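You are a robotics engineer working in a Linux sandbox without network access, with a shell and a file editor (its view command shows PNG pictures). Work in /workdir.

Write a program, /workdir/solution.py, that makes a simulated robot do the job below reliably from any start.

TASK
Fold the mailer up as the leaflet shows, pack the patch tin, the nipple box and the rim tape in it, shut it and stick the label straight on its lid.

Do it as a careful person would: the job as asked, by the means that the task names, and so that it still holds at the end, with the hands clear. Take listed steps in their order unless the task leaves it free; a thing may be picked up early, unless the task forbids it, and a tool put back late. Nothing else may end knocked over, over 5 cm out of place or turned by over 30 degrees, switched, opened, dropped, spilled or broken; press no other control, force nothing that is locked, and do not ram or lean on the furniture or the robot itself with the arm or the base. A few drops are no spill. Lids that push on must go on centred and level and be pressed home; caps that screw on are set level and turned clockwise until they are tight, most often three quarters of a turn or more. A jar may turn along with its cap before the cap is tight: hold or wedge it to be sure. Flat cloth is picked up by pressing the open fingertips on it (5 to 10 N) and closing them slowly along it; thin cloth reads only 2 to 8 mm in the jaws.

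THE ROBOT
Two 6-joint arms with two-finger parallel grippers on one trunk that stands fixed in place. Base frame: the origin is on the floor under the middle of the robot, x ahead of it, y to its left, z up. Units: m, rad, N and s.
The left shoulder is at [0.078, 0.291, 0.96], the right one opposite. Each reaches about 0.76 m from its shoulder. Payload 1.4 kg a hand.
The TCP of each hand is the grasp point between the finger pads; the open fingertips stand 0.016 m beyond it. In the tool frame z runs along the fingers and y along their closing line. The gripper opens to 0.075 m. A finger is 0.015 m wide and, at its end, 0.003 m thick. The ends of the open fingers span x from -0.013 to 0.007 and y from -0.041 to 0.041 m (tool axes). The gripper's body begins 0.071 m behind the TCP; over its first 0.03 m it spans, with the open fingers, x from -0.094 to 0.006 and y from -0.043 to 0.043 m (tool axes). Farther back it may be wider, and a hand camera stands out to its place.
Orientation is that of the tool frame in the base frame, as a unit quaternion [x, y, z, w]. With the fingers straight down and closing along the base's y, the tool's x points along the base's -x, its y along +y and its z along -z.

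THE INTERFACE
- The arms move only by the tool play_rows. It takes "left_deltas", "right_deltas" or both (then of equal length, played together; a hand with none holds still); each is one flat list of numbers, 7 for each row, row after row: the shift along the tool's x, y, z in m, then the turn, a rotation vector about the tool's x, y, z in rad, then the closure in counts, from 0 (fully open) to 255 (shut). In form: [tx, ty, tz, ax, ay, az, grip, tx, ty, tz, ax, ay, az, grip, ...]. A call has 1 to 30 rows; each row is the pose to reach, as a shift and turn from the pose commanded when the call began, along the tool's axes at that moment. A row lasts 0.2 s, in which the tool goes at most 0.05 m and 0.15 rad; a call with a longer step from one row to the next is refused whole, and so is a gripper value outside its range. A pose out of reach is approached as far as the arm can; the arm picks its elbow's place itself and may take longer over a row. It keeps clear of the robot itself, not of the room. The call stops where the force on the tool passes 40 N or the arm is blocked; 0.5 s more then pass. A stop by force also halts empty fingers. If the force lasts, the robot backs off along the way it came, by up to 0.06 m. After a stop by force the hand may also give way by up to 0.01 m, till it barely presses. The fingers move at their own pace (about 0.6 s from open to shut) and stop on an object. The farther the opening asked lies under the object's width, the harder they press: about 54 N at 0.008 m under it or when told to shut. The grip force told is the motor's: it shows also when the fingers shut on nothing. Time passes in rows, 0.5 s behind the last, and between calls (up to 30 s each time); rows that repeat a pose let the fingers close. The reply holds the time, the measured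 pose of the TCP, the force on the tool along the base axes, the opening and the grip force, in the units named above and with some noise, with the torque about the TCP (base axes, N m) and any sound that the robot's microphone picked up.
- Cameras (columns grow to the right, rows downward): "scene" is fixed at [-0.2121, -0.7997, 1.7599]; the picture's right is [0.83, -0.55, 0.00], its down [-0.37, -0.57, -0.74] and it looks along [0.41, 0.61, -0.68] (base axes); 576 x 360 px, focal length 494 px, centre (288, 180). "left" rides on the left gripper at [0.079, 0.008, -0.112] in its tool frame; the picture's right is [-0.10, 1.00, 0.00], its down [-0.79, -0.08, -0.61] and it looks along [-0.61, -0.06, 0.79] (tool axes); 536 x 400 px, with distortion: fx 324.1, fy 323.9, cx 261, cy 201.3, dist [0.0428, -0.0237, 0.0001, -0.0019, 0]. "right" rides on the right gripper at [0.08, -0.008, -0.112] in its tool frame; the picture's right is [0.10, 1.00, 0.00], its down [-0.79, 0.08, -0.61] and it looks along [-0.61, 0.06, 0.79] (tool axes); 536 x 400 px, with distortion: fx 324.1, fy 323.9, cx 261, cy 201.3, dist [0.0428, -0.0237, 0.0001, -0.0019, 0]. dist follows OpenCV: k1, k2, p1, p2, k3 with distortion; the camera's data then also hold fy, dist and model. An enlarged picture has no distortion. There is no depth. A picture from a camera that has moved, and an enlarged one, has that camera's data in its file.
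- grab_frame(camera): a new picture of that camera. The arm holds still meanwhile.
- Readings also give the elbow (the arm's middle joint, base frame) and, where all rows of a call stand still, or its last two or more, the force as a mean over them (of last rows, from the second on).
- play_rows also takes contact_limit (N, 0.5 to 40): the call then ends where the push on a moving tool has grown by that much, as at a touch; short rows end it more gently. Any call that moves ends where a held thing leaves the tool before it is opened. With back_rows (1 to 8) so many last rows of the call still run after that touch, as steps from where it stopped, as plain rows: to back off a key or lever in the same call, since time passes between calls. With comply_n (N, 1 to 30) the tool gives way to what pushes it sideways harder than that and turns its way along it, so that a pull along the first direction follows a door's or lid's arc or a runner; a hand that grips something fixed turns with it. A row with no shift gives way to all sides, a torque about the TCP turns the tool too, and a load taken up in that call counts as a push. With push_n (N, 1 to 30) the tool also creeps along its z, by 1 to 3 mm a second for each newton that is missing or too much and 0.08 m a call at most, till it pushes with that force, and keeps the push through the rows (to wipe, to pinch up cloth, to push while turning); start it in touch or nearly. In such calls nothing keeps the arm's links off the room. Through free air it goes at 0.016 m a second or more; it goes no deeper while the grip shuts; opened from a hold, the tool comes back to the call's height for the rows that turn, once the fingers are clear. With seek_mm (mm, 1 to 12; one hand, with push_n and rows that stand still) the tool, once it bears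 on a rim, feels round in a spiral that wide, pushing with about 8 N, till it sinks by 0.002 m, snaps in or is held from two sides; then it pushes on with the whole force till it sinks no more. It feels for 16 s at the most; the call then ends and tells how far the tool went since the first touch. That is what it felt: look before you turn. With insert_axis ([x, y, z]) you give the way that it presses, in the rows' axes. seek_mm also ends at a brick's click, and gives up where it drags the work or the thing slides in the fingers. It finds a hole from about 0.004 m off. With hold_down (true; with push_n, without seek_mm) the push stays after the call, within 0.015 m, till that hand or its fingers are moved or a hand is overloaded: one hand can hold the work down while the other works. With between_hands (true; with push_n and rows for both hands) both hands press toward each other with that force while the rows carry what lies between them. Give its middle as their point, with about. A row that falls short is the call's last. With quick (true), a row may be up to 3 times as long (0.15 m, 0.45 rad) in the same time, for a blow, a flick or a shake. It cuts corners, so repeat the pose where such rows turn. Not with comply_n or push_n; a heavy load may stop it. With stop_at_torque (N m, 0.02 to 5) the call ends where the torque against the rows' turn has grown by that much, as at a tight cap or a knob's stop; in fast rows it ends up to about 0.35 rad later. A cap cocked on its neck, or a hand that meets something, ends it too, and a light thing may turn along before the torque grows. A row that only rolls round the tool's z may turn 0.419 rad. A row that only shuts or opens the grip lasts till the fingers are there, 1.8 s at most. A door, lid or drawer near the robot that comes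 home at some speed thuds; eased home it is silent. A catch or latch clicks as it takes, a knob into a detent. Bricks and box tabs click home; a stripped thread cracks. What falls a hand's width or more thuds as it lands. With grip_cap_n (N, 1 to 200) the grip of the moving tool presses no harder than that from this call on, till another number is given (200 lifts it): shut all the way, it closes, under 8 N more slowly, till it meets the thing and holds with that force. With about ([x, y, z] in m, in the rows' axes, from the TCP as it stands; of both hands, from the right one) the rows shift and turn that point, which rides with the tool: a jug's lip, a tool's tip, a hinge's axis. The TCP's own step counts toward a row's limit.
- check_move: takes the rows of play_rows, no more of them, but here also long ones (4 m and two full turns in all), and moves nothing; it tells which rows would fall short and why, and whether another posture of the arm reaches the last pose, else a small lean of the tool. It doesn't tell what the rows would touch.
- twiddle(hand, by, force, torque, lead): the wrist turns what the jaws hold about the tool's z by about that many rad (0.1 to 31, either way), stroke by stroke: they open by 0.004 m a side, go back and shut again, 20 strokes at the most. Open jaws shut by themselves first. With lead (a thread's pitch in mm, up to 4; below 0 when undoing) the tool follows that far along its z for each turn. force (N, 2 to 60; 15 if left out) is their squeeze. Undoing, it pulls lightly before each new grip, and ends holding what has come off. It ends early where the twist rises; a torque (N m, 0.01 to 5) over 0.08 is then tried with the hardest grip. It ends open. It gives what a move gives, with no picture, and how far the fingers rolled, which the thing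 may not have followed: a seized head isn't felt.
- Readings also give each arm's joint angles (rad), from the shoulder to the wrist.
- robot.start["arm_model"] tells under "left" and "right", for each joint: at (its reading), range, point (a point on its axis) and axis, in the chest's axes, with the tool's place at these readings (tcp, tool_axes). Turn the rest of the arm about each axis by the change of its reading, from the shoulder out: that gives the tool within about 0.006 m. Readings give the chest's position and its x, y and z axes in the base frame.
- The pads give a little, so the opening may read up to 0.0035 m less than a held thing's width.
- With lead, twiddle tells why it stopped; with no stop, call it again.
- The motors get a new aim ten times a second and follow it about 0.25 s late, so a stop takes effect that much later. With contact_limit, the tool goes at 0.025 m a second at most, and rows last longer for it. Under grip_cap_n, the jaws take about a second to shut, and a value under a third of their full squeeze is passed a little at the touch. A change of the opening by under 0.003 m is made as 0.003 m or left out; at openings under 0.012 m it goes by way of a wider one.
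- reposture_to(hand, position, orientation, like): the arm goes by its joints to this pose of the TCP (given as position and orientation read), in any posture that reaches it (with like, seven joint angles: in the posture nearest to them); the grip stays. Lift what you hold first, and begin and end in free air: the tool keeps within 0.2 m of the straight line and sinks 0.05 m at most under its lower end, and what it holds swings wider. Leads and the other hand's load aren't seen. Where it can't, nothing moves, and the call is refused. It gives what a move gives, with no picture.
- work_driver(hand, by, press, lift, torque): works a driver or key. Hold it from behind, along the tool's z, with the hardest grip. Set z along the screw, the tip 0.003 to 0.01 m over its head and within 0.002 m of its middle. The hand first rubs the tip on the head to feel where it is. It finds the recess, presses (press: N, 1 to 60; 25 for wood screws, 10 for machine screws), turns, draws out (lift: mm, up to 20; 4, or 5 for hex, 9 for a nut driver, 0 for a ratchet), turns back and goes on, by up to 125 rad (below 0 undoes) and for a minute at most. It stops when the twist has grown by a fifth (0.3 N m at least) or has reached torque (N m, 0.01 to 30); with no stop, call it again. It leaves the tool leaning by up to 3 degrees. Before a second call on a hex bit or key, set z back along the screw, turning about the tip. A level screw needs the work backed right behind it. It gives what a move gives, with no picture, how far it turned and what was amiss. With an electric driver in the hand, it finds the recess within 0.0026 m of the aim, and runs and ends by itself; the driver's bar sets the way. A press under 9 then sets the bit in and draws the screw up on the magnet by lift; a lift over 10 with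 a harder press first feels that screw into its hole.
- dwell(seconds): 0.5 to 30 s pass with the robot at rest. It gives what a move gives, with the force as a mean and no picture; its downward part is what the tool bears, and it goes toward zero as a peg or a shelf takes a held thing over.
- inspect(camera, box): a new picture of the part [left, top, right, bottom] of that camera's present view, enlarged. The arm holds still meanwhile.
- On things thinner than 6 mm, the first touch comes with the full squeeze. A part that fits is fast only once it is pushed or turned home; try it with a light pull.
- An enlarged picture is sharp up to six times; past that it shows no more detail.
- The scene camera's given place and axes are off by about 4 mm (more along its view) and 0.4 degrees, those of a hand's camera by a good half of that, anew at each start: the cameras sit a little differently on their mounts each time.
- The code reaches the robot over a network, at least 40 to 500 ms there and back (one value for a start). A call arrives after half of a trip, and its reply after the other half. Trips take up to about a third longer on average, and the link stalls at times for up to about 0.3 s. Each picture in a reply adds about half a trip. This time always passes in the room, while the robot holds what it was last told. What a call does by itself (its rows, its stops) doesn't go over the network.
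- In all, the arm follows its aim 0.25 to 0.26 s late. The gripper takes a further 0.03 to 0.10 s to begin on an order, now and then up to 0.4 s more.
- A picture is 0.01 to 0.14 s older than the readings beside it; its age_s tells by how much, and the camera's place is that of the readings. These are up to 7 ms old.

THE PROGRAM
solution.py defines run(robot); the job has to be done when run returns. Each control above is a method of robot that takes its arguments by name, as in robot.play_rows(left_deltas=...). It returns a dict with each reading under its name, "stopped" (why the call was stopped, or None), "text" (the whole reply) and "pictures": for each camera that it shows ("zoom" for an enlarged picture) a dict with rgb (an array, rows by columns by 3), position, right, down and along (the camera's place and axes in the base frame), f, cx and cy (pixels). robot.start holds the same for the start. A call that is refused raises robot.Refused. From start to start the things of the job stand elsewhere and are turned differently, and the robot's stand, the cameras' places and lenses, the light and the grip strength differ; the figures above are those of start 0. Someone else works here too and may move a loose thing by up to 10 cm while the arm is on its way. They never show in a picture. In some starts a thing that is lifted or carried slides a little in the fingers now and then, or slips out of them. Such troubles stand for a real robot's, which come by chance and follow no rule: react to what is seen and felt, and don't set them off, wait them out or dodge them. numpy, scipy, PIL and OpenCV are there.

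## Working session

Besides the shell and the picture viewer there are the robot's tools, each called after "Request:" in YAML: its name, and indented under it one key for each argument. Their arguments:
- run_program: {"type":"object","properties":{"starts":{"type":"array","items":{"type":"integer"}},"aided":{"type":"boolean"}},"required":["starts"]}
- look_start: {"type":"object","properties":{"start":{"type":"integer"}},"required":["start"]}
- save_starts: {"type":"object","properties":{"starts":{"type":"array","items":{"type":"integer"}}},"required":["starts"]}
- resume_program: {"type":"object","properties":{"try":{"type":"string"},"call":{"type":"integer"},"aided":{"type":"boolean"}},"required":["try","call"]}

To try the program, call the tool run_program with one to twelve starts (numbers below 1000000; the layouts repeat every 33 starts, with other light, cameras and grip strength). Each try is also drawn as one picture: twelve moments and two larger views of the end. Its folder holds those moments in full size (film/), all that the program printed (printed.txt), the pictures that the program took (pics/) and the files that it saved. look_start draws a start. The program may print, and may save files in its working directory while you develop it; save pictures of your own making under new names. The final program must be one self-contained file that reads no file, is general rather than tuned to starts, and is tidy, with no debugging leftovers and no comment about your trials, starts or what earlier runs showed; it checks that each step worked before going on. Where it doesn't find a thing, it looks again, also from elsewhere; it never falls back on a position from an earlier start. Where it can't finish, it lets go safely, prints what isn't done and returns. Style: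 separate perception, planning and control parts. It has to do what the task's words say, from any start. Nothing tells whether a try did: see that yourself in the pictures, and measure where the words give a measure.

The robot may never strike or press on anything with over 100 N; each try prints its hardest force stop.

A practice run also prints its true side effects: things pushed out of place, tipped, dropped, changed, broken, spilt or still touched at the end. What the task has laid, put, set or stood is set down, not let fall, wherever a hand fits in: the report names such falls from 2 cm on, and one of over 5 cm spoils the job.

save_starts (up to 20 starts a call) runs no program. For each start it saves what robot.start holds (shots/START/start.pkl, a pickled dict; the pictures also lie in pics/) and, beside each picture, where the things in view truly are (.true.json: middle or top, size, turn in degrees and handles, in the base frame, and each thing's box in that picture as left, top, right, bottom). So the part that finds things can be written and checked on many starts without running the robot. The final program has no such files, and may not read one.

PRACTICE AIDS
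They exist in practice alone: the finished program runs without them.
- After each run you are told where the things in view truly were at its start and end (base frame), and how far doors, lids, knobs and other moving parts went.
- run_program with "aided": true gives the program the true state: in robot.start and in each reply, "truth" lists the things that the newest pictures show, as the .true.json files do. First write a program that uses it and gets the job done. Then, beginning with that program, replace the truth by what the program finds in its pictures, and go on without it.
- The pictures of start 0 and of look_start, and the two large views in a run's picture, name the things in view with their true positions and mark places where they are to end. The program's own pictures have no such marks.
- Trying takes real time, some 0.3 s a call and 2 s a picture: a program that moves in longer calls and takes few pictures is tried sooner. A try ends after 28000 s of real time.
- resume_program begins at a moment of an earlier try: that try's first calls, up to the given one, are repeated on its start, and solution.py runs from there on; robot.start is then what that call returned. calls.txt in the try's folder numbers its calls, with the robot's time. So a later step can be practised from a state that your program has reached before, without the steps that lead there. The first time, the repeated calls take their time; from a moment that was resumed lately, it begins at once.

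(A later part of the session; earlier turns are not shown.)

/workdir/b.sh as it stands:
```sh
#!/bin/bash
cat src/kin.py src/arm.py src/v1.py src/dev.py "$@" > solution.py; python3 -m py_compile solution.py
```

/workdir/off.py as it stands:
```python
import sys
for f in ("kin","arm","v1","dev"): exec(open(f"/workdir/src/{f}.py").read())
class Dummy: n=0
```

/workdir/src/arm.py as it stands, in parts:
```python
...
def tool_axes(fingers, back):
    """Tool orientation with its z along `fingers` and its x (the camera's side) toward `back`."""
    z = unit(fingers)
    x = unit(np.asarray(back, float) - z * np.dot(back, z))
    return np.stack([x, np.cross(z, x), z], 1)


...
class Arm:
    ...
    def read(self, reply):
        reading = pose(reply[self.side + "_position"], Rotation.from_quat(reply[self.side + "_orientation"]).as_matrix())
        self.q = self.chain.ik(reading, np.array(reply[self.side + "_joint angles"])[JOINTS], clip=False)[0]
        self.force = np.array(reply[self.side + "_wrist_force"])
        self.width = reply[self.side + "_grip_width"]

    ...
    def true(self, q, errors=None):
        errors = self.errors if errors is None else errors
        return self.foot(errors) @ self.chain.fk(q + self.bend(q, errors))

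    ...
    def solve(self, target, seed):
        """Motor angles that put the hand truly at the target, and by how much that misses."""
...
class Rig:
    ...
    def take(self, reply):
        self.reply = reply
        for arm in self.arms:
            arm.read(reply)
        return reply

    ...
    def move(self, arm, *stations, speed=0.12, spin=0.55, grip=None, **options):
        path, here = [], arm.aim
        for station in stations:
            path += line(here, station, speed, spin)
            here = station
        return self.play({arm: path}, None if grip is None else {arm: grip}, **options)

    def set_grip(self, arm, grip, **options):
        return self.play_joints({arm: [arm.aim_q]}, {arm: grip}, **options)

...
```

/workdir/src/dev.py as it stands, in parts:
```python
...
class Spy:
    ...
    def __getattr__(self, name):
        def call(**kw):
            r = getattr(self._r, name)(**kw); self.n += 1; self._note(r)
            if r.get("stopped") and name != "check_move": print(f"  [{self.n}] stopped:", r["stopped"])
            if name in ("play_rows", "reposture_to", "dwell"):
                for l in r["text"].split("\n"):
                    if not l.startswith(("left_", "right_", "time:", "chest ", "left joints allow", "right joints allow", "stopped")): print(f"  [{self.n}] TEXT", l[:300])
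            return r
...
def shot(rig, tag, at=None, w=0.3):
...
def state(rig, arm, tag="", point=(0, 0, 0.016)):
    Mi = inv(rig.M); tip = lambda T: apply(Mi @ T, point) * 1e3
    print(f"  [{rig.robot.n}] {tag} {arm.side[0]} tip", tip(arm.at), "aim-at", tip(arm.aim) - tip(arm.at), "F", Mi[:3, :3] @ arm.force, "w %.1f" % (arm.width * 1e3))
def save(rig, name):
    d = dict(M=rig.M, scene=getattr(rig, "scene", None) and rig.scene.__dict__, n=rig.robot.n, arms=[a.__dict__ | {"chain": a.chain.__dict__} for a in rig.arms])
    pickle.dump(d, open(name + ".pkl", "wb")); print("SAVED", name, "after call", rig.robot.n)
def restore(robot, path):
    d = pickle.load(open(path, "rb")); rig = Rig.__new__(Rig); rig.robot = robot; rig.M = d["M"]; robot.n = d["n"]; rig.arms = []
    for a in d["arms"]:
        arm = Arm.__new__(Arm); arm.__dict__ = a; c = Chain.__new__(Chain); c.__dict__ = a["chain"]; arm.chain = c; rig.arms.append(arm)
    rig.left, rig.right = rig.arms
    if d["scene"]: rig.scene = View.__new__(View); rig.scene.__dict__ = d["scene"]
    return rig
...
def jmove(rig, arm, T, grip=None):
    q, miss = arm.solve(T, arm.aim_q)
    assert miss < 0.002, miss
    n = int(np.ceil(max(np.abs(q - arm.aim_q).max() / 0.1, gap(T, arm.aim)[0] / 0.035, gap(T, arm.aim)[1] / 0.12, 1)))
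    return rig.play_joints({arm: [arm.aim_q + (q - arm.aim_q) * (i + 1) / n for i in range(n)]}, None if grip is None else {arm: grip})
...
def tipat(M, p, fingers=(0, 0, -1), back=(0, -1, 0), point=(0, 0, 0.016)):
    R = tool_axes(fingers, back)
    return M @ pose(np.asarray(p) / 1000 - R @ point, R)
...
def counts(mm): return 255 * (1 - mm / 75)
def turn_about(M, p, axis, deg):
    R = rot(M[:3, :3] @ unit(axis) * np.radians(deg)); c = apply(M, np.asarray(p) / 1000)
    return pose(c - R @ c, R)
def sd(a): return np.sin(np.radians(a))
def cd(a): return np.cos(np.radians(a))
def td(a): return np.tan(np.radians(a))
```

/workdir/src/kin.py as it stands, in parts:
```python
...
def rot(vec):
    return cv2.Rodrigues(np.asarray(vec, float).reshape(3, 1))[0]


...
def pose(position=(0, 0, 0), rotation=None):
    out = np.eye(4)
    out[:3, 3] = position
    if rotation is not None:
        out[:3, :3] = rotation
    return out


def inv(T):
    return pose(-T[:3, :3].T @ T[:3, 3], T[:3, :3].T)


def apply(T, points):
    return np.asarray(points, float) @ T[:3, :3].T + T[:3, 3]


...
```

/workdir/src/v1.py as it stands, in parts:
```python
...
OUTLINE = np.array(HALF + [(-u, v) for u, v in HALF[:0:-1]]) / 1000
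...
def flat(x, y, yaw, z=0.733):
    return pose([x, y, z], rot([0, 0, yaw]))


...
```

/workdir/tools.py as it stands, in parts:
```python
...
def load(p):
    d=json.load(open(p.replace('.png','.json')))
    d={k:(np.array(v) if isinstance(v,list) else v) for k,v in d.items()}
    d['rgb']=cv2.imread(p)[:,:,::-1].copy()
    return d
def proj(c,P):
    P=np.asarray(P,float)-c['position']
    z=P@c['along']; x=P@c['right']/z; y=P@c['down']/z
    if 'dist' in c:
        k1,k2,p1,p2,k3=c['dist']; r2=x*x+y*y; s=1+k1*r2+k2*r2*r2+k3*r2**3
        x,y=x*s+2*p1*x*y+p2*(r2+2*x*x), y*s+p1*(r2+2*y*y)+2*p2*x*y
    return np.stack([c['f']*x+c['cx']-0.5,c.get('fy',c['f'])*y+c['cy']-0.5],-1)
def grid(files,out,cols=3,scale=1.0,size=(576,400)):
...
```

View /workdir/v/a.png

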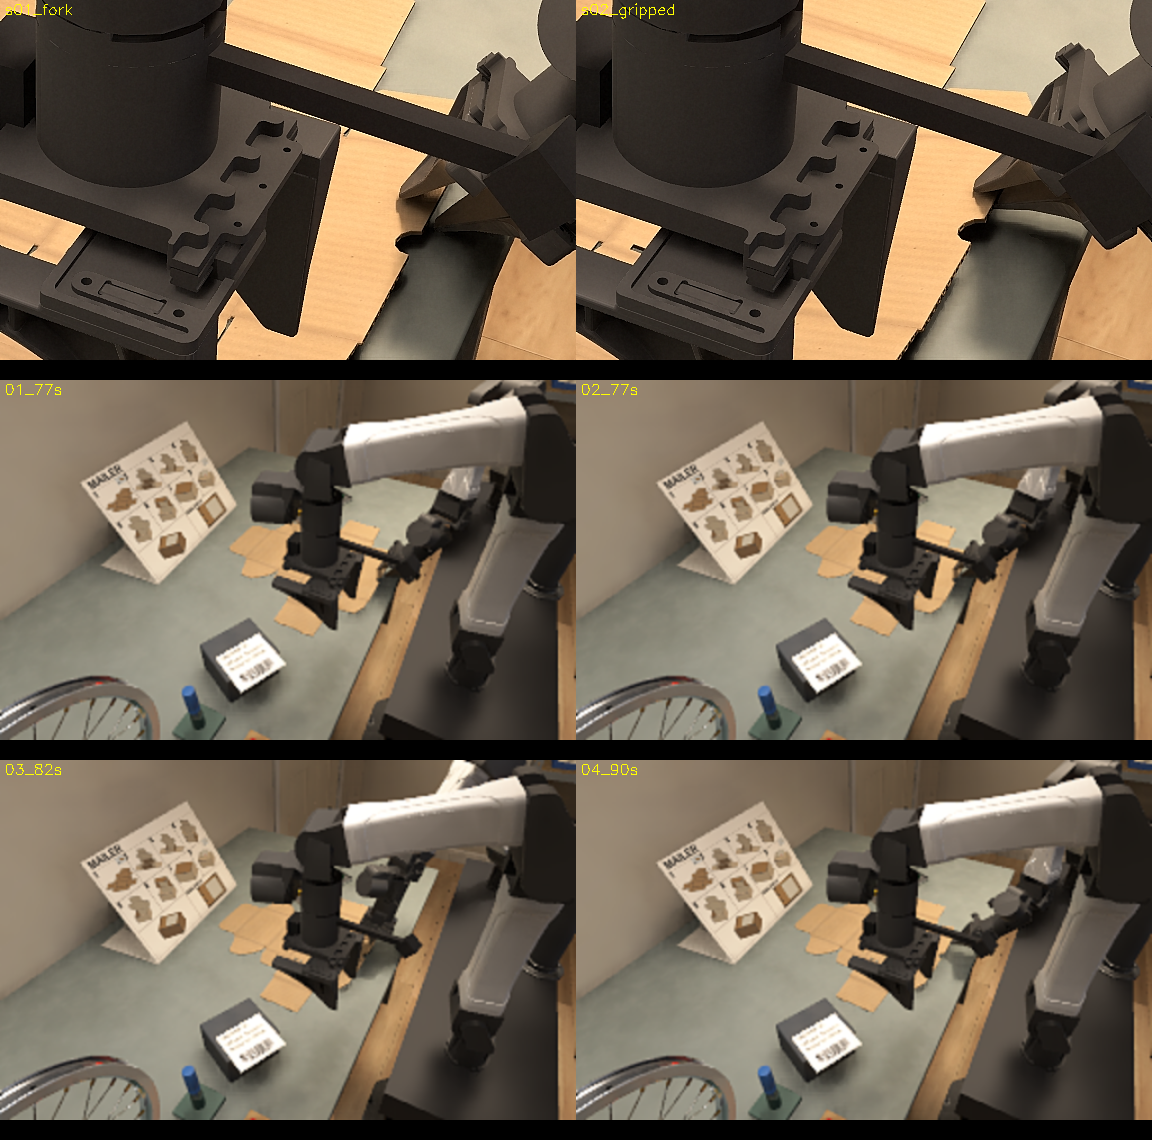

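```bash
cd /workdir; sed -i 's/"stopped")): print/"stopped", "stops so far")): print/' src/dev.py; cat > src/e6.py <<'EOF'

def run(robot):
    robot = Spy(robot); rig = restore(robot, "/workdir/runs/015_start3/pinched.pkl"); robot.n = 50
    L, R = rig.left, rig.right; R.grip = 0; rig.take(robot.start); 
    M = rig.M; T0 = R.aim; down = pose(M[:3, :3] @ [0, 0, -0.007])
    R.aim_q = R.solve(down @ turn_about(M, (0, -54, 0), (-1, 0, 0), 30) @ inv(down) @ T0, R.q)[0]
    M = rig.M = pose([0.007, -0.001, 0]) @ M @ pose(rotation=rot([0, 0, -0.017]))
    def G(th, lean=None, beta=15, u=45, d=24, w=3, out=0):
        lean = th if lean is None else lean
        E = np.array([u, -56.5 - 72.8 * cd(th) - 1.5 * sd(th), -1.5 + 72.8 * sd(th) - 1.5 * cd(th)])
        er = np.array([0, -cd(lean), sd(lean)]); eh = np.array([-1, 0, 0.]); en = np.array([0, sd(lean), cd(lean)])
        z = -er * cd(beta) + eh * sd(beta); x = -er * sd(beta) - eh * cd(beta)
        return M @ pose((E + (16 - d + out) * er + w / 2 * en) / 1000, tool_axes(z, x))
    look = lambda tag: shot(rig, tag, apply(M, [0.0, -0.05, 0.03]), 0.16)
    rig.move(R, pose([0, 0, 0.03]) @ R.aim, G(18, 50, w=24, out=45))
    rig.set_grip(R, counts(28))
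    rig.move(R, G(18, 50, w=24, d=22), speed=0.04); state(rig, R, "fork", (0, 0.014, 0.016)); look("fork")
    rig.set_grip(R, 255, grip_cap_n=30); print(R.width, rig.reply["right_grasp_force"]); state(rig, R, "shut"); look("shut")
    rig.move(R, *[G(t, 50, d=22, w=3 + 22 * td(50 - t)) for t in np.linspace(24, 50, 5)], speed=0.04)
    print(R.width, rig.reply["right_grasp_force"]); state(rig, R, "50"); look("gripped")
    save(rig, "gripped")
    last = 50
    def to(th):
        nonlocal last
        rig.move(R, *[G(t, d=22, beta=15 + max(0, t - 90) * 0.0) for t in np.linspace(last, th, 2 + int(abs(th - last) / 6))[1:]], speed=0.06); last = th
    for top in (70, 90, 110, 122):
        to(top); state(rig, R, f"th {top}"); print(R.width); look(f"th{top}")
        to(top - 28); rig.set_grip(R, counts(40)); look("free")
        if top in (90, 122): rig.take(robot.dwell(seconds=20)); look("later")
        if top < 122: rig.set_grip(R, 255)
    save(rig, "lifted")
EOF
./b.sh src/e6.py
```

```text
(no output)
```

Request:
resume_program:
  try: "runs/016_start3"
  call: 50
  aided: true

```text
start 3: the program ran to its end; ended at 166 s after 35 calls; force stops 1, the hardest at 52 N; side effects: post box front is still touched; picture: runs/020_start3/film.png
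truly, at the start (base frame, m): mailer middle [0.408, 0.012, 0.731], turned -91.0 degrees; patch tin middle [0.557, -0.332, 0.742], turned 161.0 degrees; mailer inside top [0.412, 0.012, 0.733], turned -91.0 degrees; nipple box middle [0.583, -0.265, 0.742], turned 152.0 degrees; rim tape middle [0.616, -0.198, 0.742], turned 157.0 degrees; label middle [0.422, 0.416, 0.805], turned -115.0 degrees; mailer left front ear middle [0.318, 0.123, 0.731], turned to -0.0 degrees (shut 90.0, open 0.0); mailer left outer wall middle [0.409, 0.137, 0.731], turned to -0.0 degrees (shut 90.0, open 0.0); mailer front wall middle [0.315, 0.013, 0.731], turned to 0.0 degrees (shut 90.0, open 0.0); mailer left wall top middle [0.41, 0.177, 0.731], turned to 0.0 degrees (shut 90.0, open 0.0); mailer left inner wall middle [0.41, 0.216, 0.731], turned to 0.0 degrees (shut 90.0, open 0.0); mailer left back ear middle [0.501, 0.121, 0.731], turned to 0.0 degrees (shut 90.0, open 0.0); mailer right front ear middle [0.315, -0.097, 0.731], turned to -0.0 degrees (shut 90.0, open 0.0); mailer back wall middle [0.501, 0.011, 0.731], turned to -0.0 degrees (shut 90.0, open 0.0); mailer right outer wall middle [0.406, -0.113, 0.731], turned to -0.0 degrees (shut 90.0, open 0.0); mailer left lid wing middle [0.593, 0.114, 0.731], turned to 0.0 degrees (shut 90.0, open 0.0)
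truly, at the end (base frame, m): mailer middle [0.423, 0.016, 0.731], turned -90.0 degrees; mailer inside top [0.427, 0.016, 0.733], turned -90.0 degrees; label middle [0.422, 0.416, 0.805], turned -115.0 degrees; mailer front wall middle [0.353, 0.016, 0.765], turned to 69.3 degrees (shut 90.0, open 0.0); mailer right front ear middle [0.354, -0.094, 0.764], turned to -0.0 degrees (shut 90.0, open 0.0); mailer right outer wall middle [0.423, -0.109, 0.732], turned to 0.0 degrees (shut 90.0, open 0.0); mailer right wall top middle [0.423, -0.149, 0.731], turned to -0.0 degrees (shut 90.0, open 0.0); mailer left front ear middle [0.354, 0.126, 0.764], turned to -0.0 degrees (shut 90.0, open 0.0); mailer back wall middle [0.516, 0.016, 0.731], turned to -0.0 degrees (shut 90.0, open 0.0); mailer right inner wall middle [0.423, -0.188, 0.731], turned to 0.0 degrees (shut 90.0, open 0.0); mailer right back ear middle [0.514, -0.094, 0.732], turned to 0.2 degrees (shut 90.0, open 0.0); mailer left outer wall middle [0.422, 0.141, 0.731], turned to -0.0 degrees (shut 90.0, open 0.0); mailer left back ear middle [0.514, 0.126, 0.732], turned to 0.1 degrees (shut 90.0, open 0.0); mailer left wall top middle [0.422, 0.181, 0.732], turned to 0.0 degrees (shut 90.0, open 0.0); mailer lid middle [0.607, 0.016, 0.731], turned to 0.0 degrees (shut 90.0, open 0.0); mailer right lid wing middle [0.607, -0.088, 0.732], turned to 0.3 degrees (shut 90.0, open 0.0)
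truly, parts that move: mailer left front ear turns from 90 (shut) to 0 (open) degrees: -0 at the start, -0 to -0 on the way, -0 at the end; mailer left outer wall turns from 90 (shut) to 0 (open) degrees: -0 at the start, -0 to 0.3 on the way, -0 at the end; mailer front wall turns from 90 (shut) to 0 (open) degrees: 0 at the start, 0 to 116.6 on the way, 69.3 at the end; mailer left wall top turns from 90 (shut) to 0 (open) degrees: 0 at the start, 0 to 0 on the way, 0 at the end; mailer left inner wall turns from 90 (shut) to 0 (open) degrees: 0 at the start, 0 to 0 on the way, -0 at the end; mailer left back ear turns from 90 (shut) to 0 (open) degrees: 0 at the start, 0 to 0.1 on the way, 0.1 at the end; mailer right front ear turns from 90 (shut) to 0 (open) degrees: -0 at the start, -0 to -0 on the way, -0 at the end; mailer back wall turns from 90 (shut) to 0 (open) degrees: -0 at the start, -0 to 2.7 on the way, -0 at the end
  [53] fork r tip [  43.  -115.3    1.5] aim-at [-2.1  1.4  0.3] F [ 1.5 -2.   5.9] w 28.2
[54] fork: FW=18.4 | M=[0.416, 0.011, 0.732] yaw -92.0 tilt 0
0.0114 19.0
  [55] shut r tip [ 39.  -96.   17.9] aim-at [ 1.8 -7.2 -7.1] F [ 0.8 -3.6  8.1] w 11.4
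[56] shut: FW=27.3 | M=[0.423, 0.012, 0.731] yaw -93.0 tilt 0
0.0029 28.2
  [57] 50 r tip [ 38.1 -85.2  39.4] aim-at [ 2.8 -4.3 -1.5] F [ 0.1 -1.1 -0.7] w 2.9
[58] gripped: BW=1.4 FW=48.0 | M=[0.419, 0.013, 0.733] yaw -93.0 tilt 1
SAVED gripped after call 58
  [59] th 70 r tip [ 37.6 -68.9  47.3] aim-at [ 3.2 -5.1 -0.6] F [ 2.1 -1.7  1.5] w 2.9
0.0029
[60] th70: BW=1.5 FW=67.9 | M=[0.422, 0.013, 0.733] yaw -92.0 tilt 1
[63] free: FW=32.8 | M=[0.415, 0.013, 0.732] yaw -92.0 tilt 0
  [65] th 90 r tip [ 36.3 -50.6  51.2] aim-at [ 4.6 -5.9 -1.4] F [ 2.1 -3.   7.3] w 2.9
0.0029
[66] th90: FW=89.7 | M=[0.424, 0.015, 0.731] yaw -92.0 tilt 0
[69] free: FW=44.5 | M=[0.424, 0.015, 0.732] yaw -92.0 tilt 0
[71] later: FW=44.5 | M=[0.424, 0.015, 0.732] yaw -92.0 tilt 0
  [73] th 110 r tip [ 36.1 -23.4  53.3] aim-at [  4.7 -15.6  -6.6] F [ 1.4  5.7 22. ] w 2.7
0.0027
[74] th110: FW=105.9 | M=[0.438, 0.015, 0.731] yaw -93.0 tilt 0
[77] free: FW=53.6 | M=[0.439, 0.015, 0.731] yaw -92.0 tilt 0
  [79] stopped: stopped in row 7 (right hand): the force on the tool passed its limit at 52 N (the readings are from after the stop); the commanded pose is now the measured one
  [79] th 122 r tip [ 32.  -13.2  56.8] aim-at [0. 0. 0.] F [-4.2  6.4 -0.3] w 2.6
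0.0026
[80] th122: BW=2.7 FW=116.6 | M=[0.426, 0.021, 0.735] yaw -91.0 tilt 3
[83] free: FW=69.3 | M=[0.423, 0.016, 0.732] yaw -90.0 tilt 0
[85] later: FW=69.3 | M=[0.423, 0.016, 0.731] yaw -90.0 tilt 0
SAVED lifted after call 85
```

```bash
cd /workdir; cat >> src/dev.py <<'EOF'
def retrue(rig, ref=None):
    """Moves rig.M by as much as the mailer truly moved since the calibration."""
    t = rig.robot.truth["mailer"]; c0, y0 = ref or ([0.408, 0.012], -91.0); M0 = rig.M0
    rig.M = pose([t["centre"][0] - c0[0], t["centre"][1] - c0[1], 0]) @ M0 @ pose(rotation=rot([0, 0, np.radians(t["yaw"] - y0)]))
    return rig.M
EOF
cat > src/e7.py <<'EOF'

def run(robot):
    robot = Spy(robot); rig = restore(robot, "/workdir/runs/020_start3/lifted.pkl")
    rig.M0 = pickle.load(open("/workdir/runs/007_start3/cal.pkl", "rb"))["M"]; M = retrue(rig)
    L, R = rig.left, rig.right
    look = lambda tag: shot(rig, tag, apply(rig.M, [0.0, -0.05, 0.03]), 0.16)
    rig.move(R, pose([0, 0, 0.06]) @ R.aim); look("free"); M = retrue(rig)
    H = lambda v, z: tipat(M, (-50, v, z), fingers=(0.55, 0, -0.8), back=(-1, 0, 0))
    jmove(rig, L, H(70, 60), 0); rig.move(L, H(70, -6), speed=0.04); state(rig, L, "hold")
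    def A(th, r=56, n=5.5):
        lean = np.interp(th, [50, 100, 180], [35, 10, 10])
        return tipat(M, (30, -56.5 - r * cd(th) - n * sd(th), -1.5 + r * sd(th) - (n if th < 90 else 2) * cd(th)), fingers=(-td(25) * cd(lean), sd(lean), -cd(lean)), back=(1, 0, 0))
    rig.move(R, pose([-0.05, 0, 0.0]) @ R.aim, A(40, 90), A(40), grip=255); look("ready")
    last = 40
    def to(th):
        nonlocal last
        rig.move(R, *[A(t) for t in np.linspace(last, th, 2 + int(abs(th - last) / 6))[1:]], speed=0.05, contact_limit=25); last = th
    for top in (90, 120, 140, 160, 175):
        to(top); state(rig, R, f"th {top}"); look(f"th{top}")
        if top >= 140: to(top * 0.5 - 12); look("free")
    rig.take(robot.dwell(seconds=20)); look("later")
    save(rig, "lifted")
EOF
./b.sh src/e7.py
```

```text
(no output)
```

Request:
resume_program:
  try: "runs/020_start3"
  call: 85
  aided: true

```text
start 3: the program ran to its end; ended at 231 s after 24 calls; force stops 1, the hardest at 52 N; side effects: post box front is still touched; picture: runs/021_start3/film.png
truly, at the start (base frame, m): mailer middle [0.408, 0.012, 0.731], turned -91.0 degrees; patch tin middle [0.557, -0.332, 0.742], turned 161.0 degrees; mailer inside top [0.412, 0.012, 0.733], turned -91.0 degrees; nipple box middle [0.583, -0.265, 0.742], turned 152.0 degrees; rim tape middle [0.616, -0.198, 0.742], turned 157.0 degrees; label middle [0.422, 0.416, 0.805], turned -115.0 degrees; mailer left front ear middle [0.318, 0.123, 0.731], turned to -0.0 degrees (shut 90.0, open 0.0); mailer left outer wall middle [0.409, 0.137, 0.731], turned to -0.0 degrees (shut 90.0, open 0.0); mailer front wall middle [0.315, 0.013, 0.731], turned to 0.0 degrees (shut 90.0, open 0.0); mailer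 left wall top middle [0.41, 0.177, 0.731], turned to 0.0 degrees (shut 90.0, open 0.0); mailer left inner wall middle [0.41, 0.216, 0.731], turned to 0.0 degrees (shut 90.0, open 0.0); mailer left back ear middle [0.501, 0.121, 0.731], turned to 0.0 degrees (shut 90.0, open 0.0); mailer right front ear middle [0.315, -0.097, 0.731], turned to -0.0 degrees (shut 90.0, open 0.0); mailer back wall middle [0.501, 0.011, 0.731], turned to -0.0 degrees (shut 90.0, open 0.0); mailer right outer wall middle [0.406, -0.113, 0.731], turned to -0.0 degrees (shut 90.0, open 0.0); mailer left lid wing middle [0.593, 0.114, 0.731], turned to 0.0 degrees (shut 90.0, open 0.0)
truly, at the end (base frame, m): mailer middle [0.426, 0.014, 0.731], turned -89.0 degrees; patch tin middle [0.557, -0.333, 0.742], turned 161.0 degrees; mailer inside top [0.43, 0.014, 0.733], turned -89.0 degrees; nipple box middle [0.583, -0.265, 0.742], turned 152.0 degrees; label middle [0.422, 0.416, 0.805], turned -115.0 degrees; mailer front wall middle [0.4, 0.013, 0.751], turned to 147.5 degrees (shut 90.0, open 0.0); mailer left back ear middle [0.515, 0.126, 0.732], turned to 0.1 degrees (shut 90.0, open 0.0); mailer back wall middle [0.519, 0.015, 0.731], turned to -0.0 degrees (shut 90.0, open 0.0); mailer right front ear middle [0.394, -0.094, 0.76], turned to -27.3 degrees (shut 90.0, open 0.0); mailer left outer wall middle [0.423, 0.139, 0.731], turned to -0.0 degrees (shut 90.0, open 0.0); mailer right outer wall middle [0.428, -0.111, 0.731], turned to 0.0 degrees (shut 90.0, open 0.0); mailer left front ear middle [0.391, 0.12, 0.76], turned to -27.3 degrees (shut 90.0, open 0.0); mailer left lid wing middle [0.608, 0.121, 0.732], turned to 0.0 degrees (shut 90.0, open 0.0); mailer left wall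 top middle [0.423, 0.179, 0.732], turned to 0.0 degrees (shut 90.0, open 0.0); mailer lid middle [0.61, 0.017, 0.731], turned to 0.0 degrees (shut 90.0, open 0.0); mailer right back ear middle [0.519, -0.095, 0.732], turned to 0.2 degrees (shut 90.0, open 0.0)
truly, parts that move: mailer left front ear turns from 90 (shut) to 0 (open) degrees: -0 at the start, -27.6 to -0 on the way, -27.3 at the end; mailer left outer wall turns from 90 (shut) to 0 (open) degrees: -0 at the start, -0 to 0.3 on the way, -0 at the end; mailer front wall turns from 90 (shut) to 0 (open) degrees: 0 at the start, 0 to 147.6 on the way, 147.5 at the end; mailer left wall top turns from 90 (shut) to 0 (open) degrees: 0 at the start, 0 to 0 on the way, 0 at the end; mailer left inner wall turns from 90 (shut) to 0 (open) degrees: 0 at the start, 0 to 0 on the way, -0 at the end; mailer left back ear turns from 90 (shut) to 0 (open) degrees: 0 at the start, 0 to 0.1 on the way, 0.1 at the end; mailer right front ear turns from 90 (shut) to 0 (open) degrees: -0 at the start, -27.6 to -0 on the way, -27.3 at the end; mailer back wall turns from 90 (shut) to 0 (open) degrees: -0 at the start, -0 to 2.7 on the way, -0 at the end
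[87] free: FW=61.9 | M=[0.423, 0.016, 0.732] yaw -90.0 tilt 0
  [89] hold l tip [-47.   68.5   1.4] aim-at [-3.   1.5 -7.4] F [-3.6 -7.6 10.6] w 75.0
[91] ready: FW=61.9 | M=[0.423, 0.016, 0.732] yaw -90.0 tilt 0
  [92] th 90 r tip [ 32.3 -68.7  56.3] aim-at [-2.3  6.7 -1.8] F [ 2.5 -3.3 -0.8] w 0.0
[93] th90: FW=82.0 | M=[0.424, 0.015, 0.732] yaw -90.0 tilt 0
  [94] th 120 r tip [ 33.5 -44.9  48.2] aim-at [-3.5 11.6 -0.2] F [ 2.1 -3.9  0.8] w 0.0
[95] th120: FW=104.8 | M=[0.425, 0.014, 0.731] yaw -89.0 tilt 0
  [96] th 140 r tip [ 33.1 -27.4  36.6] aim-at [-3.1 10.3 -0.5] F [ 1.  -3.3  4.8] w 0.0
[97] th140: FW=130.1 | M=[0.425, 0.014, 0.731] yaw -89.0 tilt 0
[99] free: FW=68.7 | M=[0.425, 0.014, 0.731] yaw -89.0 tilt 0
  [100] th 160 r tip [ 33.1 -21.   26.2] aim-at [-3.1 15.3 -6.6] F [ 3.8 -6.9 19.1] w 0.0
[101] th160: FW=144.8 LFE=-20.7 RFE=-20.7 | M=[0.425, 0.014, 0.731] yaw -89.0 tilt 0
[103] free: FW=78.8 LFE=-8.4 RFE=-8.4 | M=[0.426, 0.014, 0.731] yaw -89.0 tilt 0
  [104] stopped: stopped in row 17 (right hand): the force on the tool changed by as much as was asked; the commanded pose now lies on the row's line, as far along as the tool got
  [104] th 175 r tip [ 31.1 -19.4  29.1] aim-at [0. 0. 0.] F [-0.8  0.7  7.4] w 0.0
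[105] th175: FW=144.3 LFE=-22.8 RFE=-22.8 | M=[0.426, 0.014, 0.731] yaw -89.0 tilt 0
  [106] stopped: stopped in row 3 (right hand): the force on the tool changed by as much as was asked; the commanded pose now lies on the row's line, as far along as the tool got
[107] free: FW=147.6 LFE=-27.4 RFE=-27.4 | M=[0.426, 0.014, 0.731] yaw -89.0 tilt 0
[109] later: FW=147.5 LFE=-27.3 RFE=-27.3 | M=[0.426, 0.014, 0.731] yaw -89.0 tilt 0
SAVED lifted after call 109
```

```bash
cd /workdir
cat > src/e8.py <<'EOF'

def run(robot):
    robot = Spy(robot); rig = restore(robot, "/workdir/runs/021_start3/lifted.pkl"); M = rig.M
    L, R = rig.left, rig.right
    look = lambda tag: shot(rig, tag, apply(rig.M, [0.0, -0.05, 0.03]), 0.16)
    def A(th, r=56, n=5.5):
        lean = np.interp(th, [50, 100, 180], [35, 10, 10])
        return tipat(M, (30, -56.5 - r * cd(th) - n * sd(th), -1.5 + r * sd(th) - (n if th < 90 else 2) * cd(th)), fingers=(-td(25) * cd(lean), sd(lean), -cd(lean)), back=(1, 0, 0))
    last = 145
    def to(th, **kw):
        nonlocal last
        rig.move(R, *[A(t) for t in np.linspace(last, th, 2 + int(abs(th - last) / 8))[1:]], speed=0.1, **kw); last = th
    look("held"); to(65); look("free")
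    for i in range(3): to(150); to(70)
    to(150); look("again"); to(65); look("free")
    to(130); look("130"); rig.take(robot.dwell(seconds=30)); rig.take(robot.dwell(seconds=30)); to(65); look("free")
    rig.take(robot.dwell(seconds=30)); rig.take(robot.dwell(seconds=30)); look("later")
    rig.move(R, pose([0, 0, 0.08]) @ R.aim); rig.move(L, pose([0, 0, 0.08]) @ L.aim); look("off")
    save(rig, "front")
EOF
./b.sh src/e8.py
cat > top.py <<'EOF'
from tools import *
import sys
exec(open('/workdir/off.py').read())
ims=[]
for s in range(33):
    c=load(f'shots/{s}/pics/000_scene.png'); d=json.load(open(f'shots/{s}/pics/000_scene.true.json')); d=d if isinstance(d,list) else d['things']
    k=0.005; X,Y=np.meshgrid(np.arange(0.95,0.0,-k),np.arange(0.65,-0.65,-k),indexing='ij')
    p=proj(c,np.stack([X,Y,0*X+0.732],-1)).astype(np.float32); im=cv2.remap(c['rgb'],p[...,0],p[...,1],cv2.INTER_LINEAR)[:,:,::-1].copy()
    px=lambda q:(int((0.65-q[1])/k),int((0.95-q[0])/k))
    for t in d:
        if t['name'] in('label','patch tin','nipple box','rim tape'): cv2.circle(im,px(t['centre']),3,(255,0,255),-1)
    m=[t for t in d if t['name']=='mailer']
    if m:
        m=m[0]; P=apply(flat(*m['centre'][:2],np.radians(m['yaw'])),np.c_[OUTLINE,0*OUTLINE[:,0]]); cv2.polylines(im,[np.array([px(q) for q in P])],True,(0,255,255),1)
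    for y in(-.3,.3): cv2.circle(im,px((0.06,y)),5,(0,0,255),-1)
    cv2.putText(im,f"{s} {m['yaw']+90:.0f}" if m else str(s),(3,14),0,0.5,(0,255,0),1); ims.append(im)
grid(ims,'v/top.png',cols=6,size=(260,190))
EOF
python3 top.py
```

```text
(no output)
```

Request:
resume_program:
  try: "runs/021_start3"
  call: 109
  aided: true

```text
start 3: the program ran to its end; ended at 394 s after 25 calls; force stops 0; side effects: none; picture: runs/022_start3/film.png
truly, at the start (base frame, m): mailer middle [0.408, 0.012, 0.731], turned -91.0 degrees; patch tin middle [0.557, -0.332, 0.742], turned 161.0 degrees; mailer inside top [0.412, 0.012, 0.733], turned -91.0 degrees; nipple box middle [0.583, -0.265, 0.742], turned 152.0 degrees; rim tape middle [0.616, -0.198, 0.742], turned 157.0 degrees; label middle [0.422, 0.416, 0.805], turned -115.0 degrees; mailer left front ear middle [0.318, 0.123, 0.731], turned to -0.0 degrees (shut 90.0, open 0.0); mailer left outer wall middle [0.409, 0.137, 0.731], turned to -0.0 degrees (shut 90.0, open 0.0); mailer front wall middle [0.315, 0.013, 0.731], turned to 0.0 degrees (shut 90.0, open 0.0); mailer left wall top middle [0.41, 0.177, 0.731], turned to 0.0 degrees (shut 90.0, open 0.0); mailer left inner wall middle [0.41, 0.216, 0.731], turned to 0.0 degrees (shut 90.0, open 0.0); mailer left back ear middle [0.501, 0.121, 0.731], turned to 0.0 degrees (shut 90.0, open 0.0); mailer right front ear middle [0.315, -0.097, 0.731], turned to -0.0 degrees (shut 90.0, open 0.0); mailer back wall middle [0.501, 0.011, 0.731], turned to -0.0 degrees (shut 90.0, open 0.0); mailer right outer wall middle [0.406, -0.113, 0.731], turned to -0.0 degrees (shut 90.0, open 0.0); mailer left lid wing middle [0.593, 0.114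, 0.731], turned to 0.0 degrees (shut 90.0, open 0.0)
truly, at the end (base frame, m): mailer middle [0.475, 0.017, 0.731], turned -87.0 degrees; patch tin middle [0.557, -0.333, 0.742], turned 161.0 degrees; mailer inside top [0.479, 0.017, 0.733], turned -87.0 degrees; nipple box middle [0.583, -0.265, 0.742], turned 152.0 degrees; label middle [0.422, 0.416, 0.805], turned -115.0 degrees; mailer front wall middle [0.417, 0.013, 0.768], turned to 87.1 degrees (shut 90.0, open 0.0); mailer left front ear middle [0.405, 0.122, 0.766], turned to -12.4 degrees (shut 90.0, open 0.0); mailer left outer wall middle [0.468, 0.142, 0.731], turned to -0.0 degrees (shut 90.0, open 0.0); mailer left back ear middle [0.56, 0.132, 0.732], turned to 0.1 degrees (shut 90.0, open 0.0); mailer back wall middle [0.568, 0.022, 0.732], turned to 0.0 degrees (shut 90.0, open 0.0); mailer left wall top middle [0.465, 0.181, 0.732], turned to 0.0 degrees (shut 90.0, open 0.0); mailer right front ear middle [0.418, -0.096, 0.766], turned to -12.4 degrees (shut 90.0, open 0.0); mailer left inner wall middle [0.463, 0.22, 0.732], turned to -0.0 degrees (shut 90.0, open 0.0); mailer left lid wing middle [0.652, 0.132, 0.732], turned to 0.0 degrees (shut 90.0, open 0.0); mailer lid middle [0.659, 0.028, 0.732], turned to -0.0 degrees (shut 90.0, open 0.0); mailer right back ear middle [0.573, -0.088, 0.732], turned to 0.2 degrees (shut 90.0, open 0.0)
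truly, parts that move: mailer left front ear turns from 90 (shut) to 0 (open) degrees: -0 at the start, -27.6 to -0 on the way, -12.4 at the end; mailer left outer wall turns from 90 (shut) to 0 (open) degrees: -0 at the start, -0 to -0 on the way, -0 at the end; mailer front wall turns from 90 (shut) to 0 (open) degrees: 0 at the start, 0 to 147.6 on the way, 87.1 at the end; mailer left wall top turns from 90 (shut) to 0 (open) degrees: 0 at the start, 0 to 0 on the way, 0 at the end; mailer left inner wall turns from 90 (shut) to 0 (open) degrees: 0 at the start, 0 to 0 on the way, -0 at the end; mailer left back ear turns from 90 (shut) to 0 (open) degrees: 0 at the start, 0 to 0.1 on the way, 0.1 at the end; mailer right front ear turns from 90 (shut) to 0 (open) degrees: -0 at the start, -27.6 to -0 on the way, -12.4 at the end; mailer back wall turns from 90 (shut) to 0 (open) degrees: -0 at the start, -0 to 0.4 on the way, 0 at the end
[110] held: FW=147.5 LFE=-27.3 RFE=-27.3 | M=[0.426, 0.014, 0.731] yaw -89.0 tilt 0
[112] free: FW=87.1 LFE=-12.4 RFE=-12.4 | M=[0.428, 0.013, 0.732] yaw -88.0 tilt 0
[120] again: FW=90.5 LFE=-12.4 RFE=-12.4 | M=[0.475, 0.017, 0.731] yaw -87.0 tilt 0
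[122] free: FW=87.1 LFE=-12.4 RFE=-12.4 | M=[0.475, 0.017, 0.731] yaw -87.0 tilt 0
[124] 130: FW=87.1 LFE=-12.4 RFE=-12.4 | M=[0.475, 0.017, 0.731] yaw -87.0 tilt 0
[128] free: FW=87.1 LFE=-12.4 RFE=-12.4 | M=[0.475, 0.017, 0.731] yaw -87.0 tilt 0
[131] later: FW=87.1 LFE=-12.4 RFE=-12.4 | M=[0.475, 0.017, 0.731] yaw -87.0 tilt 0
[134] off: FW=87.1 LFE=-12.4 RFE=-12.4 | M=[0.475, 0.017, 0.731] yaw -87.0 tilt 0
SAVED front after call 134
```

View /workdir/v/top.png

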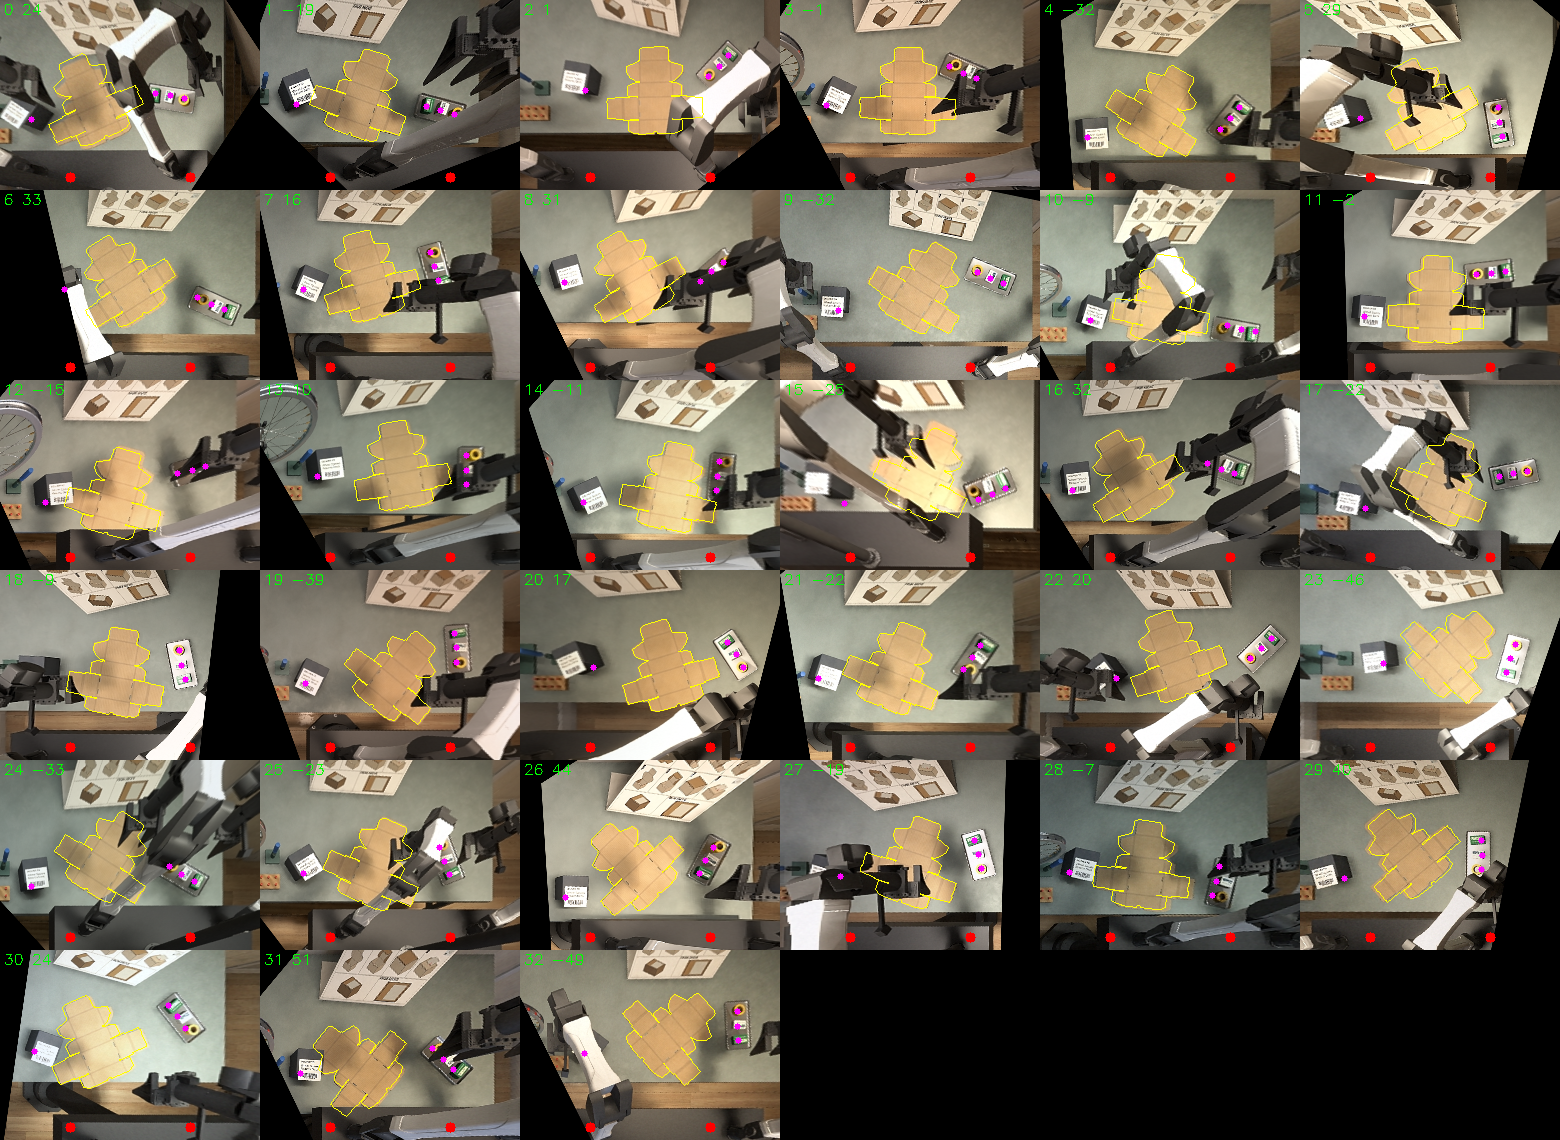

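```bash
cd /workdir; cat > src/e8.py <<'EOF'

def run(robot):
    robot = Spy(robot); rig = restore(robot, "/workdir/runs/021_start3/lifted.pkl"); M = rig.M; robot.n = 97
    L, R = rig.left, rig.right; rig.take(robot.start) if "left_position" in robot.start else None
    look = lambda tag: shot(rig, tag, apply(rig.M, [0.0, -0.05, 0.03]), 0.16)
    def A(th, r=56, n=5.5):
        lean = np.interp(th, [50, 100, 180], [35, 10, 10])
        return tipat(M, (30, -56.5 - r * cd(th) - n * sd(th), -1.5 + r * sd(th) - (n if th < 90 else 2) * cd(th)), fingers=(-td(25) * cd(lean), sd(lean), -cd(lean)), back=(1, 0, 0))
    last = 140; R.aim_q = R.solve(A(140), R.aim_q)[0]
    def to(th, **kw):
        nonlocal last
        rig.move(R, *[A(t) for t in np.linspace(last, th, 2 + int(abs(th - last) / 6))[1:]], speed=0.05, **kw); last = th
    for waits in ([7], [20], [30, 30], [30] * 4):
        for w in waits: rig.take(robot.dwell(seconds=w))
        state(rig, R, "held"); state(rig, L, "held"); look("held"); to(66); look("free"); to(140)
    to(66); rig.take(robot.dwell(seconds=30)); look("later")
    save(rig, "front")
EOF
./b.sh src/e8.py
```

```text
(no output)
```

Request:
resume_program:
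  try: "runs/021_start3"
  call: 97
  aided: true

```text
start 3: the program ran to its end; ended at 465 s after 27 calls; force stops 0; side effects: post box is still touched; post box back is still touched; picture: runs/023_start3/film.png
truly, at the start (base frame, m): mailer middle [0.408, 0.012, 0.731], turned -91.0 degrees; patch tin middle [0.557, -0.332, 0.742], turned 161.0 degrees; mailer inside top [0.412, 0.012, 0.733], turned -91.0 degrees; nipple box middle [0.583, -0.265, 0.742], turned 152.0 degrees; rim tape middle [0.616, -0.198, 0.742], turned 157.0 degrees; label middle [0.422, 0.416, 0.805], turned -115.0 degrees; mailer left front ear middle [0.318, 0.123, 0.731], turned to -0.0 degrees (shut 90.0, open 0.0); mailer left outer wall middle [0.409, 0.137, 0.731], turned to -0.0 degrees (shut 90.0, open 0.0); mailer front wall middle [0.315, 0.013, 0.731], turned to 0.0 degrees (shut 90.0, open 0.0); mailer left wall top middle [0.41, 0.177, 0.731], turned to 0.0 degrees (shut 90.0, open 0.0); mailer left inner wall middle [0.41, 0.216, 0.731], turned to 0.0 degrees (shut 90.0, open 0.0); mailer left back ear middle [0.501, 0.121, 0.731], turned to 0.0 degrees (shut 90.0, open 0.0); mailer right front ear middle [0.315, -0.097, 0.731], turned to -0.0 degrees (shut 90.0, open 0.0); mailer back wall middle [0.501, 0.011, 0.731], turned to -0.0 degrees (shut 90.0, open 0.0); mailer right outer wall middle [0.406, -0.113, 0.731], turned to -0.0 degrees (shut 90.0, open 0.0); mailer left lid wing middle [0.593, 0.114, 0.731], turned to 0.0 degrees (shut 90.0, open 0.0)
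truly, at the end (base frame, m): mailer middle [0.426, 0.013, 0.731], turned -89.0 degrees; patch tin middle [0.557, -0.333, 0.742], turned 161.0 degrees; mailer inside top [0.43, 0.013, 0.733], turned -89.0 degrees; nipple box middle [0.583, -0.265, 0.742], turned 152.0 degrees; label middle [0.422, 0.416, 0.805], turned -115.0 degrees; mailer front wall middle [0.362, 0.012, 0.767], turned to 77.9 degrees (shut 90.0, open 0.0); mailer left back ear middle [0.515, 0.125, 0.732], turned to 0.1 degrees (shut 90.0, open 0.0); mailer back wall middle [0.519, 0.015, 0.731], turned to -0.0 degrees (shut 90.0, open 0.0); mailer right front ear middle [0.365, -0.098, 0.766], turned to 0.0 degrees (shut 90.0, open 0.0); mailer left outer wall middle [0.424, 0.138, 0.731], turned to 0.0 degrees (shut 90.0, open 0.0); mailer left lid wing middle [0.608, 0.121, 0.732], turned to 0.0 degrees (shut 90.0, open 0.0); mailer left wall top middle [0.423, 0.178, 0.732], turned to 0.0 degrees (shut 90.0, open 0.0); mailer lid middle [0.611, 0.017, 0.731], turned to 0.0 degrees (shut 90.0, open 0.0); mailer left front ear middle [0.36, 0.122, 0.766], turned to -0.0 degrees (shut 90.0, open 0.0); mailer right outer wall middle [0.429, -0.112, 0.732], turned to -0.0 degrees (shut 90.0, open 0.0); mailer left inner wall middle [0.422, 0.217, 0.732], turned to -0.0 degrees (shut 90.0, open 0.0)
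truly, parts that move: mailer left front ear turns from 90 (shut) to 0 (open) degrees: -0 at the start, -0 to -0 on the way, -0 at the end; mailer left outer wall turns from 90 (shut) to 0 (open) degrees: -0 at the start, -0 to -0 on the way, 0 at the end; mailer front wall turns from 90 (shut) to 0 (open) degrees: 0 at the start, 0 to 131.5 on the way, 77.9 at the end; mailer left wall top turns from 90 (shut) to 0 (open) degrees: 0 at the start, 0 to 0 on the way, 0 at the end; mailer left inner wall turns from 90 (shut) to 0 (open) degrees: 0 at the start, 0 to 0 on the way, -0 at the end; mailer left back ear turns from 90 (shut) to 0 (open) degrees: 0 at the start, 0 to 0.1 on the way, 0.1 at the end; mailer right front ear turns from 90 (shut) to 0 (open) degrees: -0 at the start, -0 to -0 on the way, 0 at the end; mailer back wall turns from 90 (shut) to 0 (open) degrees: -0 at the start, -0 to 0.4 on the way, -0 at the end
  [98] held r tip [ 33.  -27.3  36.8] aim-at [-3.  10.2 -0.7] F [ 1.9 -3.8  2.9] w 0.0
  [98] held l tip [-45.9  70.    1.4] aim-at [-4.1 -0.  -7.4] F [-1.7 -2.9  7.5] w 75.0
[99] held: FW=130.1 | M=[0.425, 0.014, 0.731] yaw -89.0 tilt 0
[101] free: FW=76.5 | M=[0.425, 0.014, 0.731] yaw -89.0 tilt 0
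  [103] held r tip [ 32.7 -26.8  36.7] aim-at [-2.7  9.6 -0.7] F [ 1.2 -4.   1.8] w 0.0
  [103] held l tip [-45.8  70.1   1.4] aim-at [-4.2 -0.1 -7.4] F [-1.6 -3.3  7.7] w 75.0
[104] held: FW=130.5 | M=[0.426, 0.014, 0.731] yaw -89.0 tilt 0
[106] free: FW=77.3 | M=[0.426, 0.014, 0.731] yaw -89.0 tilt 0
  [109] held r tip [ 32.4 -26.8  37.1] aim-at [-2.4  9.6 -1.1] F [ 0.6 -3.   2.6] w 0.0
  [109] held l tip [-45.6  70.2   1.4] aim-at [-4.4 -0.2 -7.4] F [-1.9 -2.8  8.5] w 75.0
[110] held: FW=130.2 | M=[0.426, 0.014, 0.731] yaw -89.0 tilt 0
[112] free: FW=77.3 | M=[0.426, 0.013, 0.731] yaw -89.0 tilt 0
  [117] held r tip [ 32.1 -25.7  36.7] aim-at [-2.1  8.6 -0.7] F [ 0.9 -2.8  2.7] w 0.0
  [117] held l tip [-45.5  70.4   1.5] aim-at [-4.5 -0.4 -7.5] F [-1.4 -2.5  7.8] w 75.0
[118] held: FW=131.5 | M=[0.426, 0.013, 0.731] yaw -89.0 tilt 0
[120] free: FW=78.0 | M=[0.426, 0.013, 0.731] yaw -89.0 tilt 0
[124] later: FW=77.9 | M=[0.426, 0.013, 0.731] yaw -89.0 tilt 0
SAVED front after call 124
```

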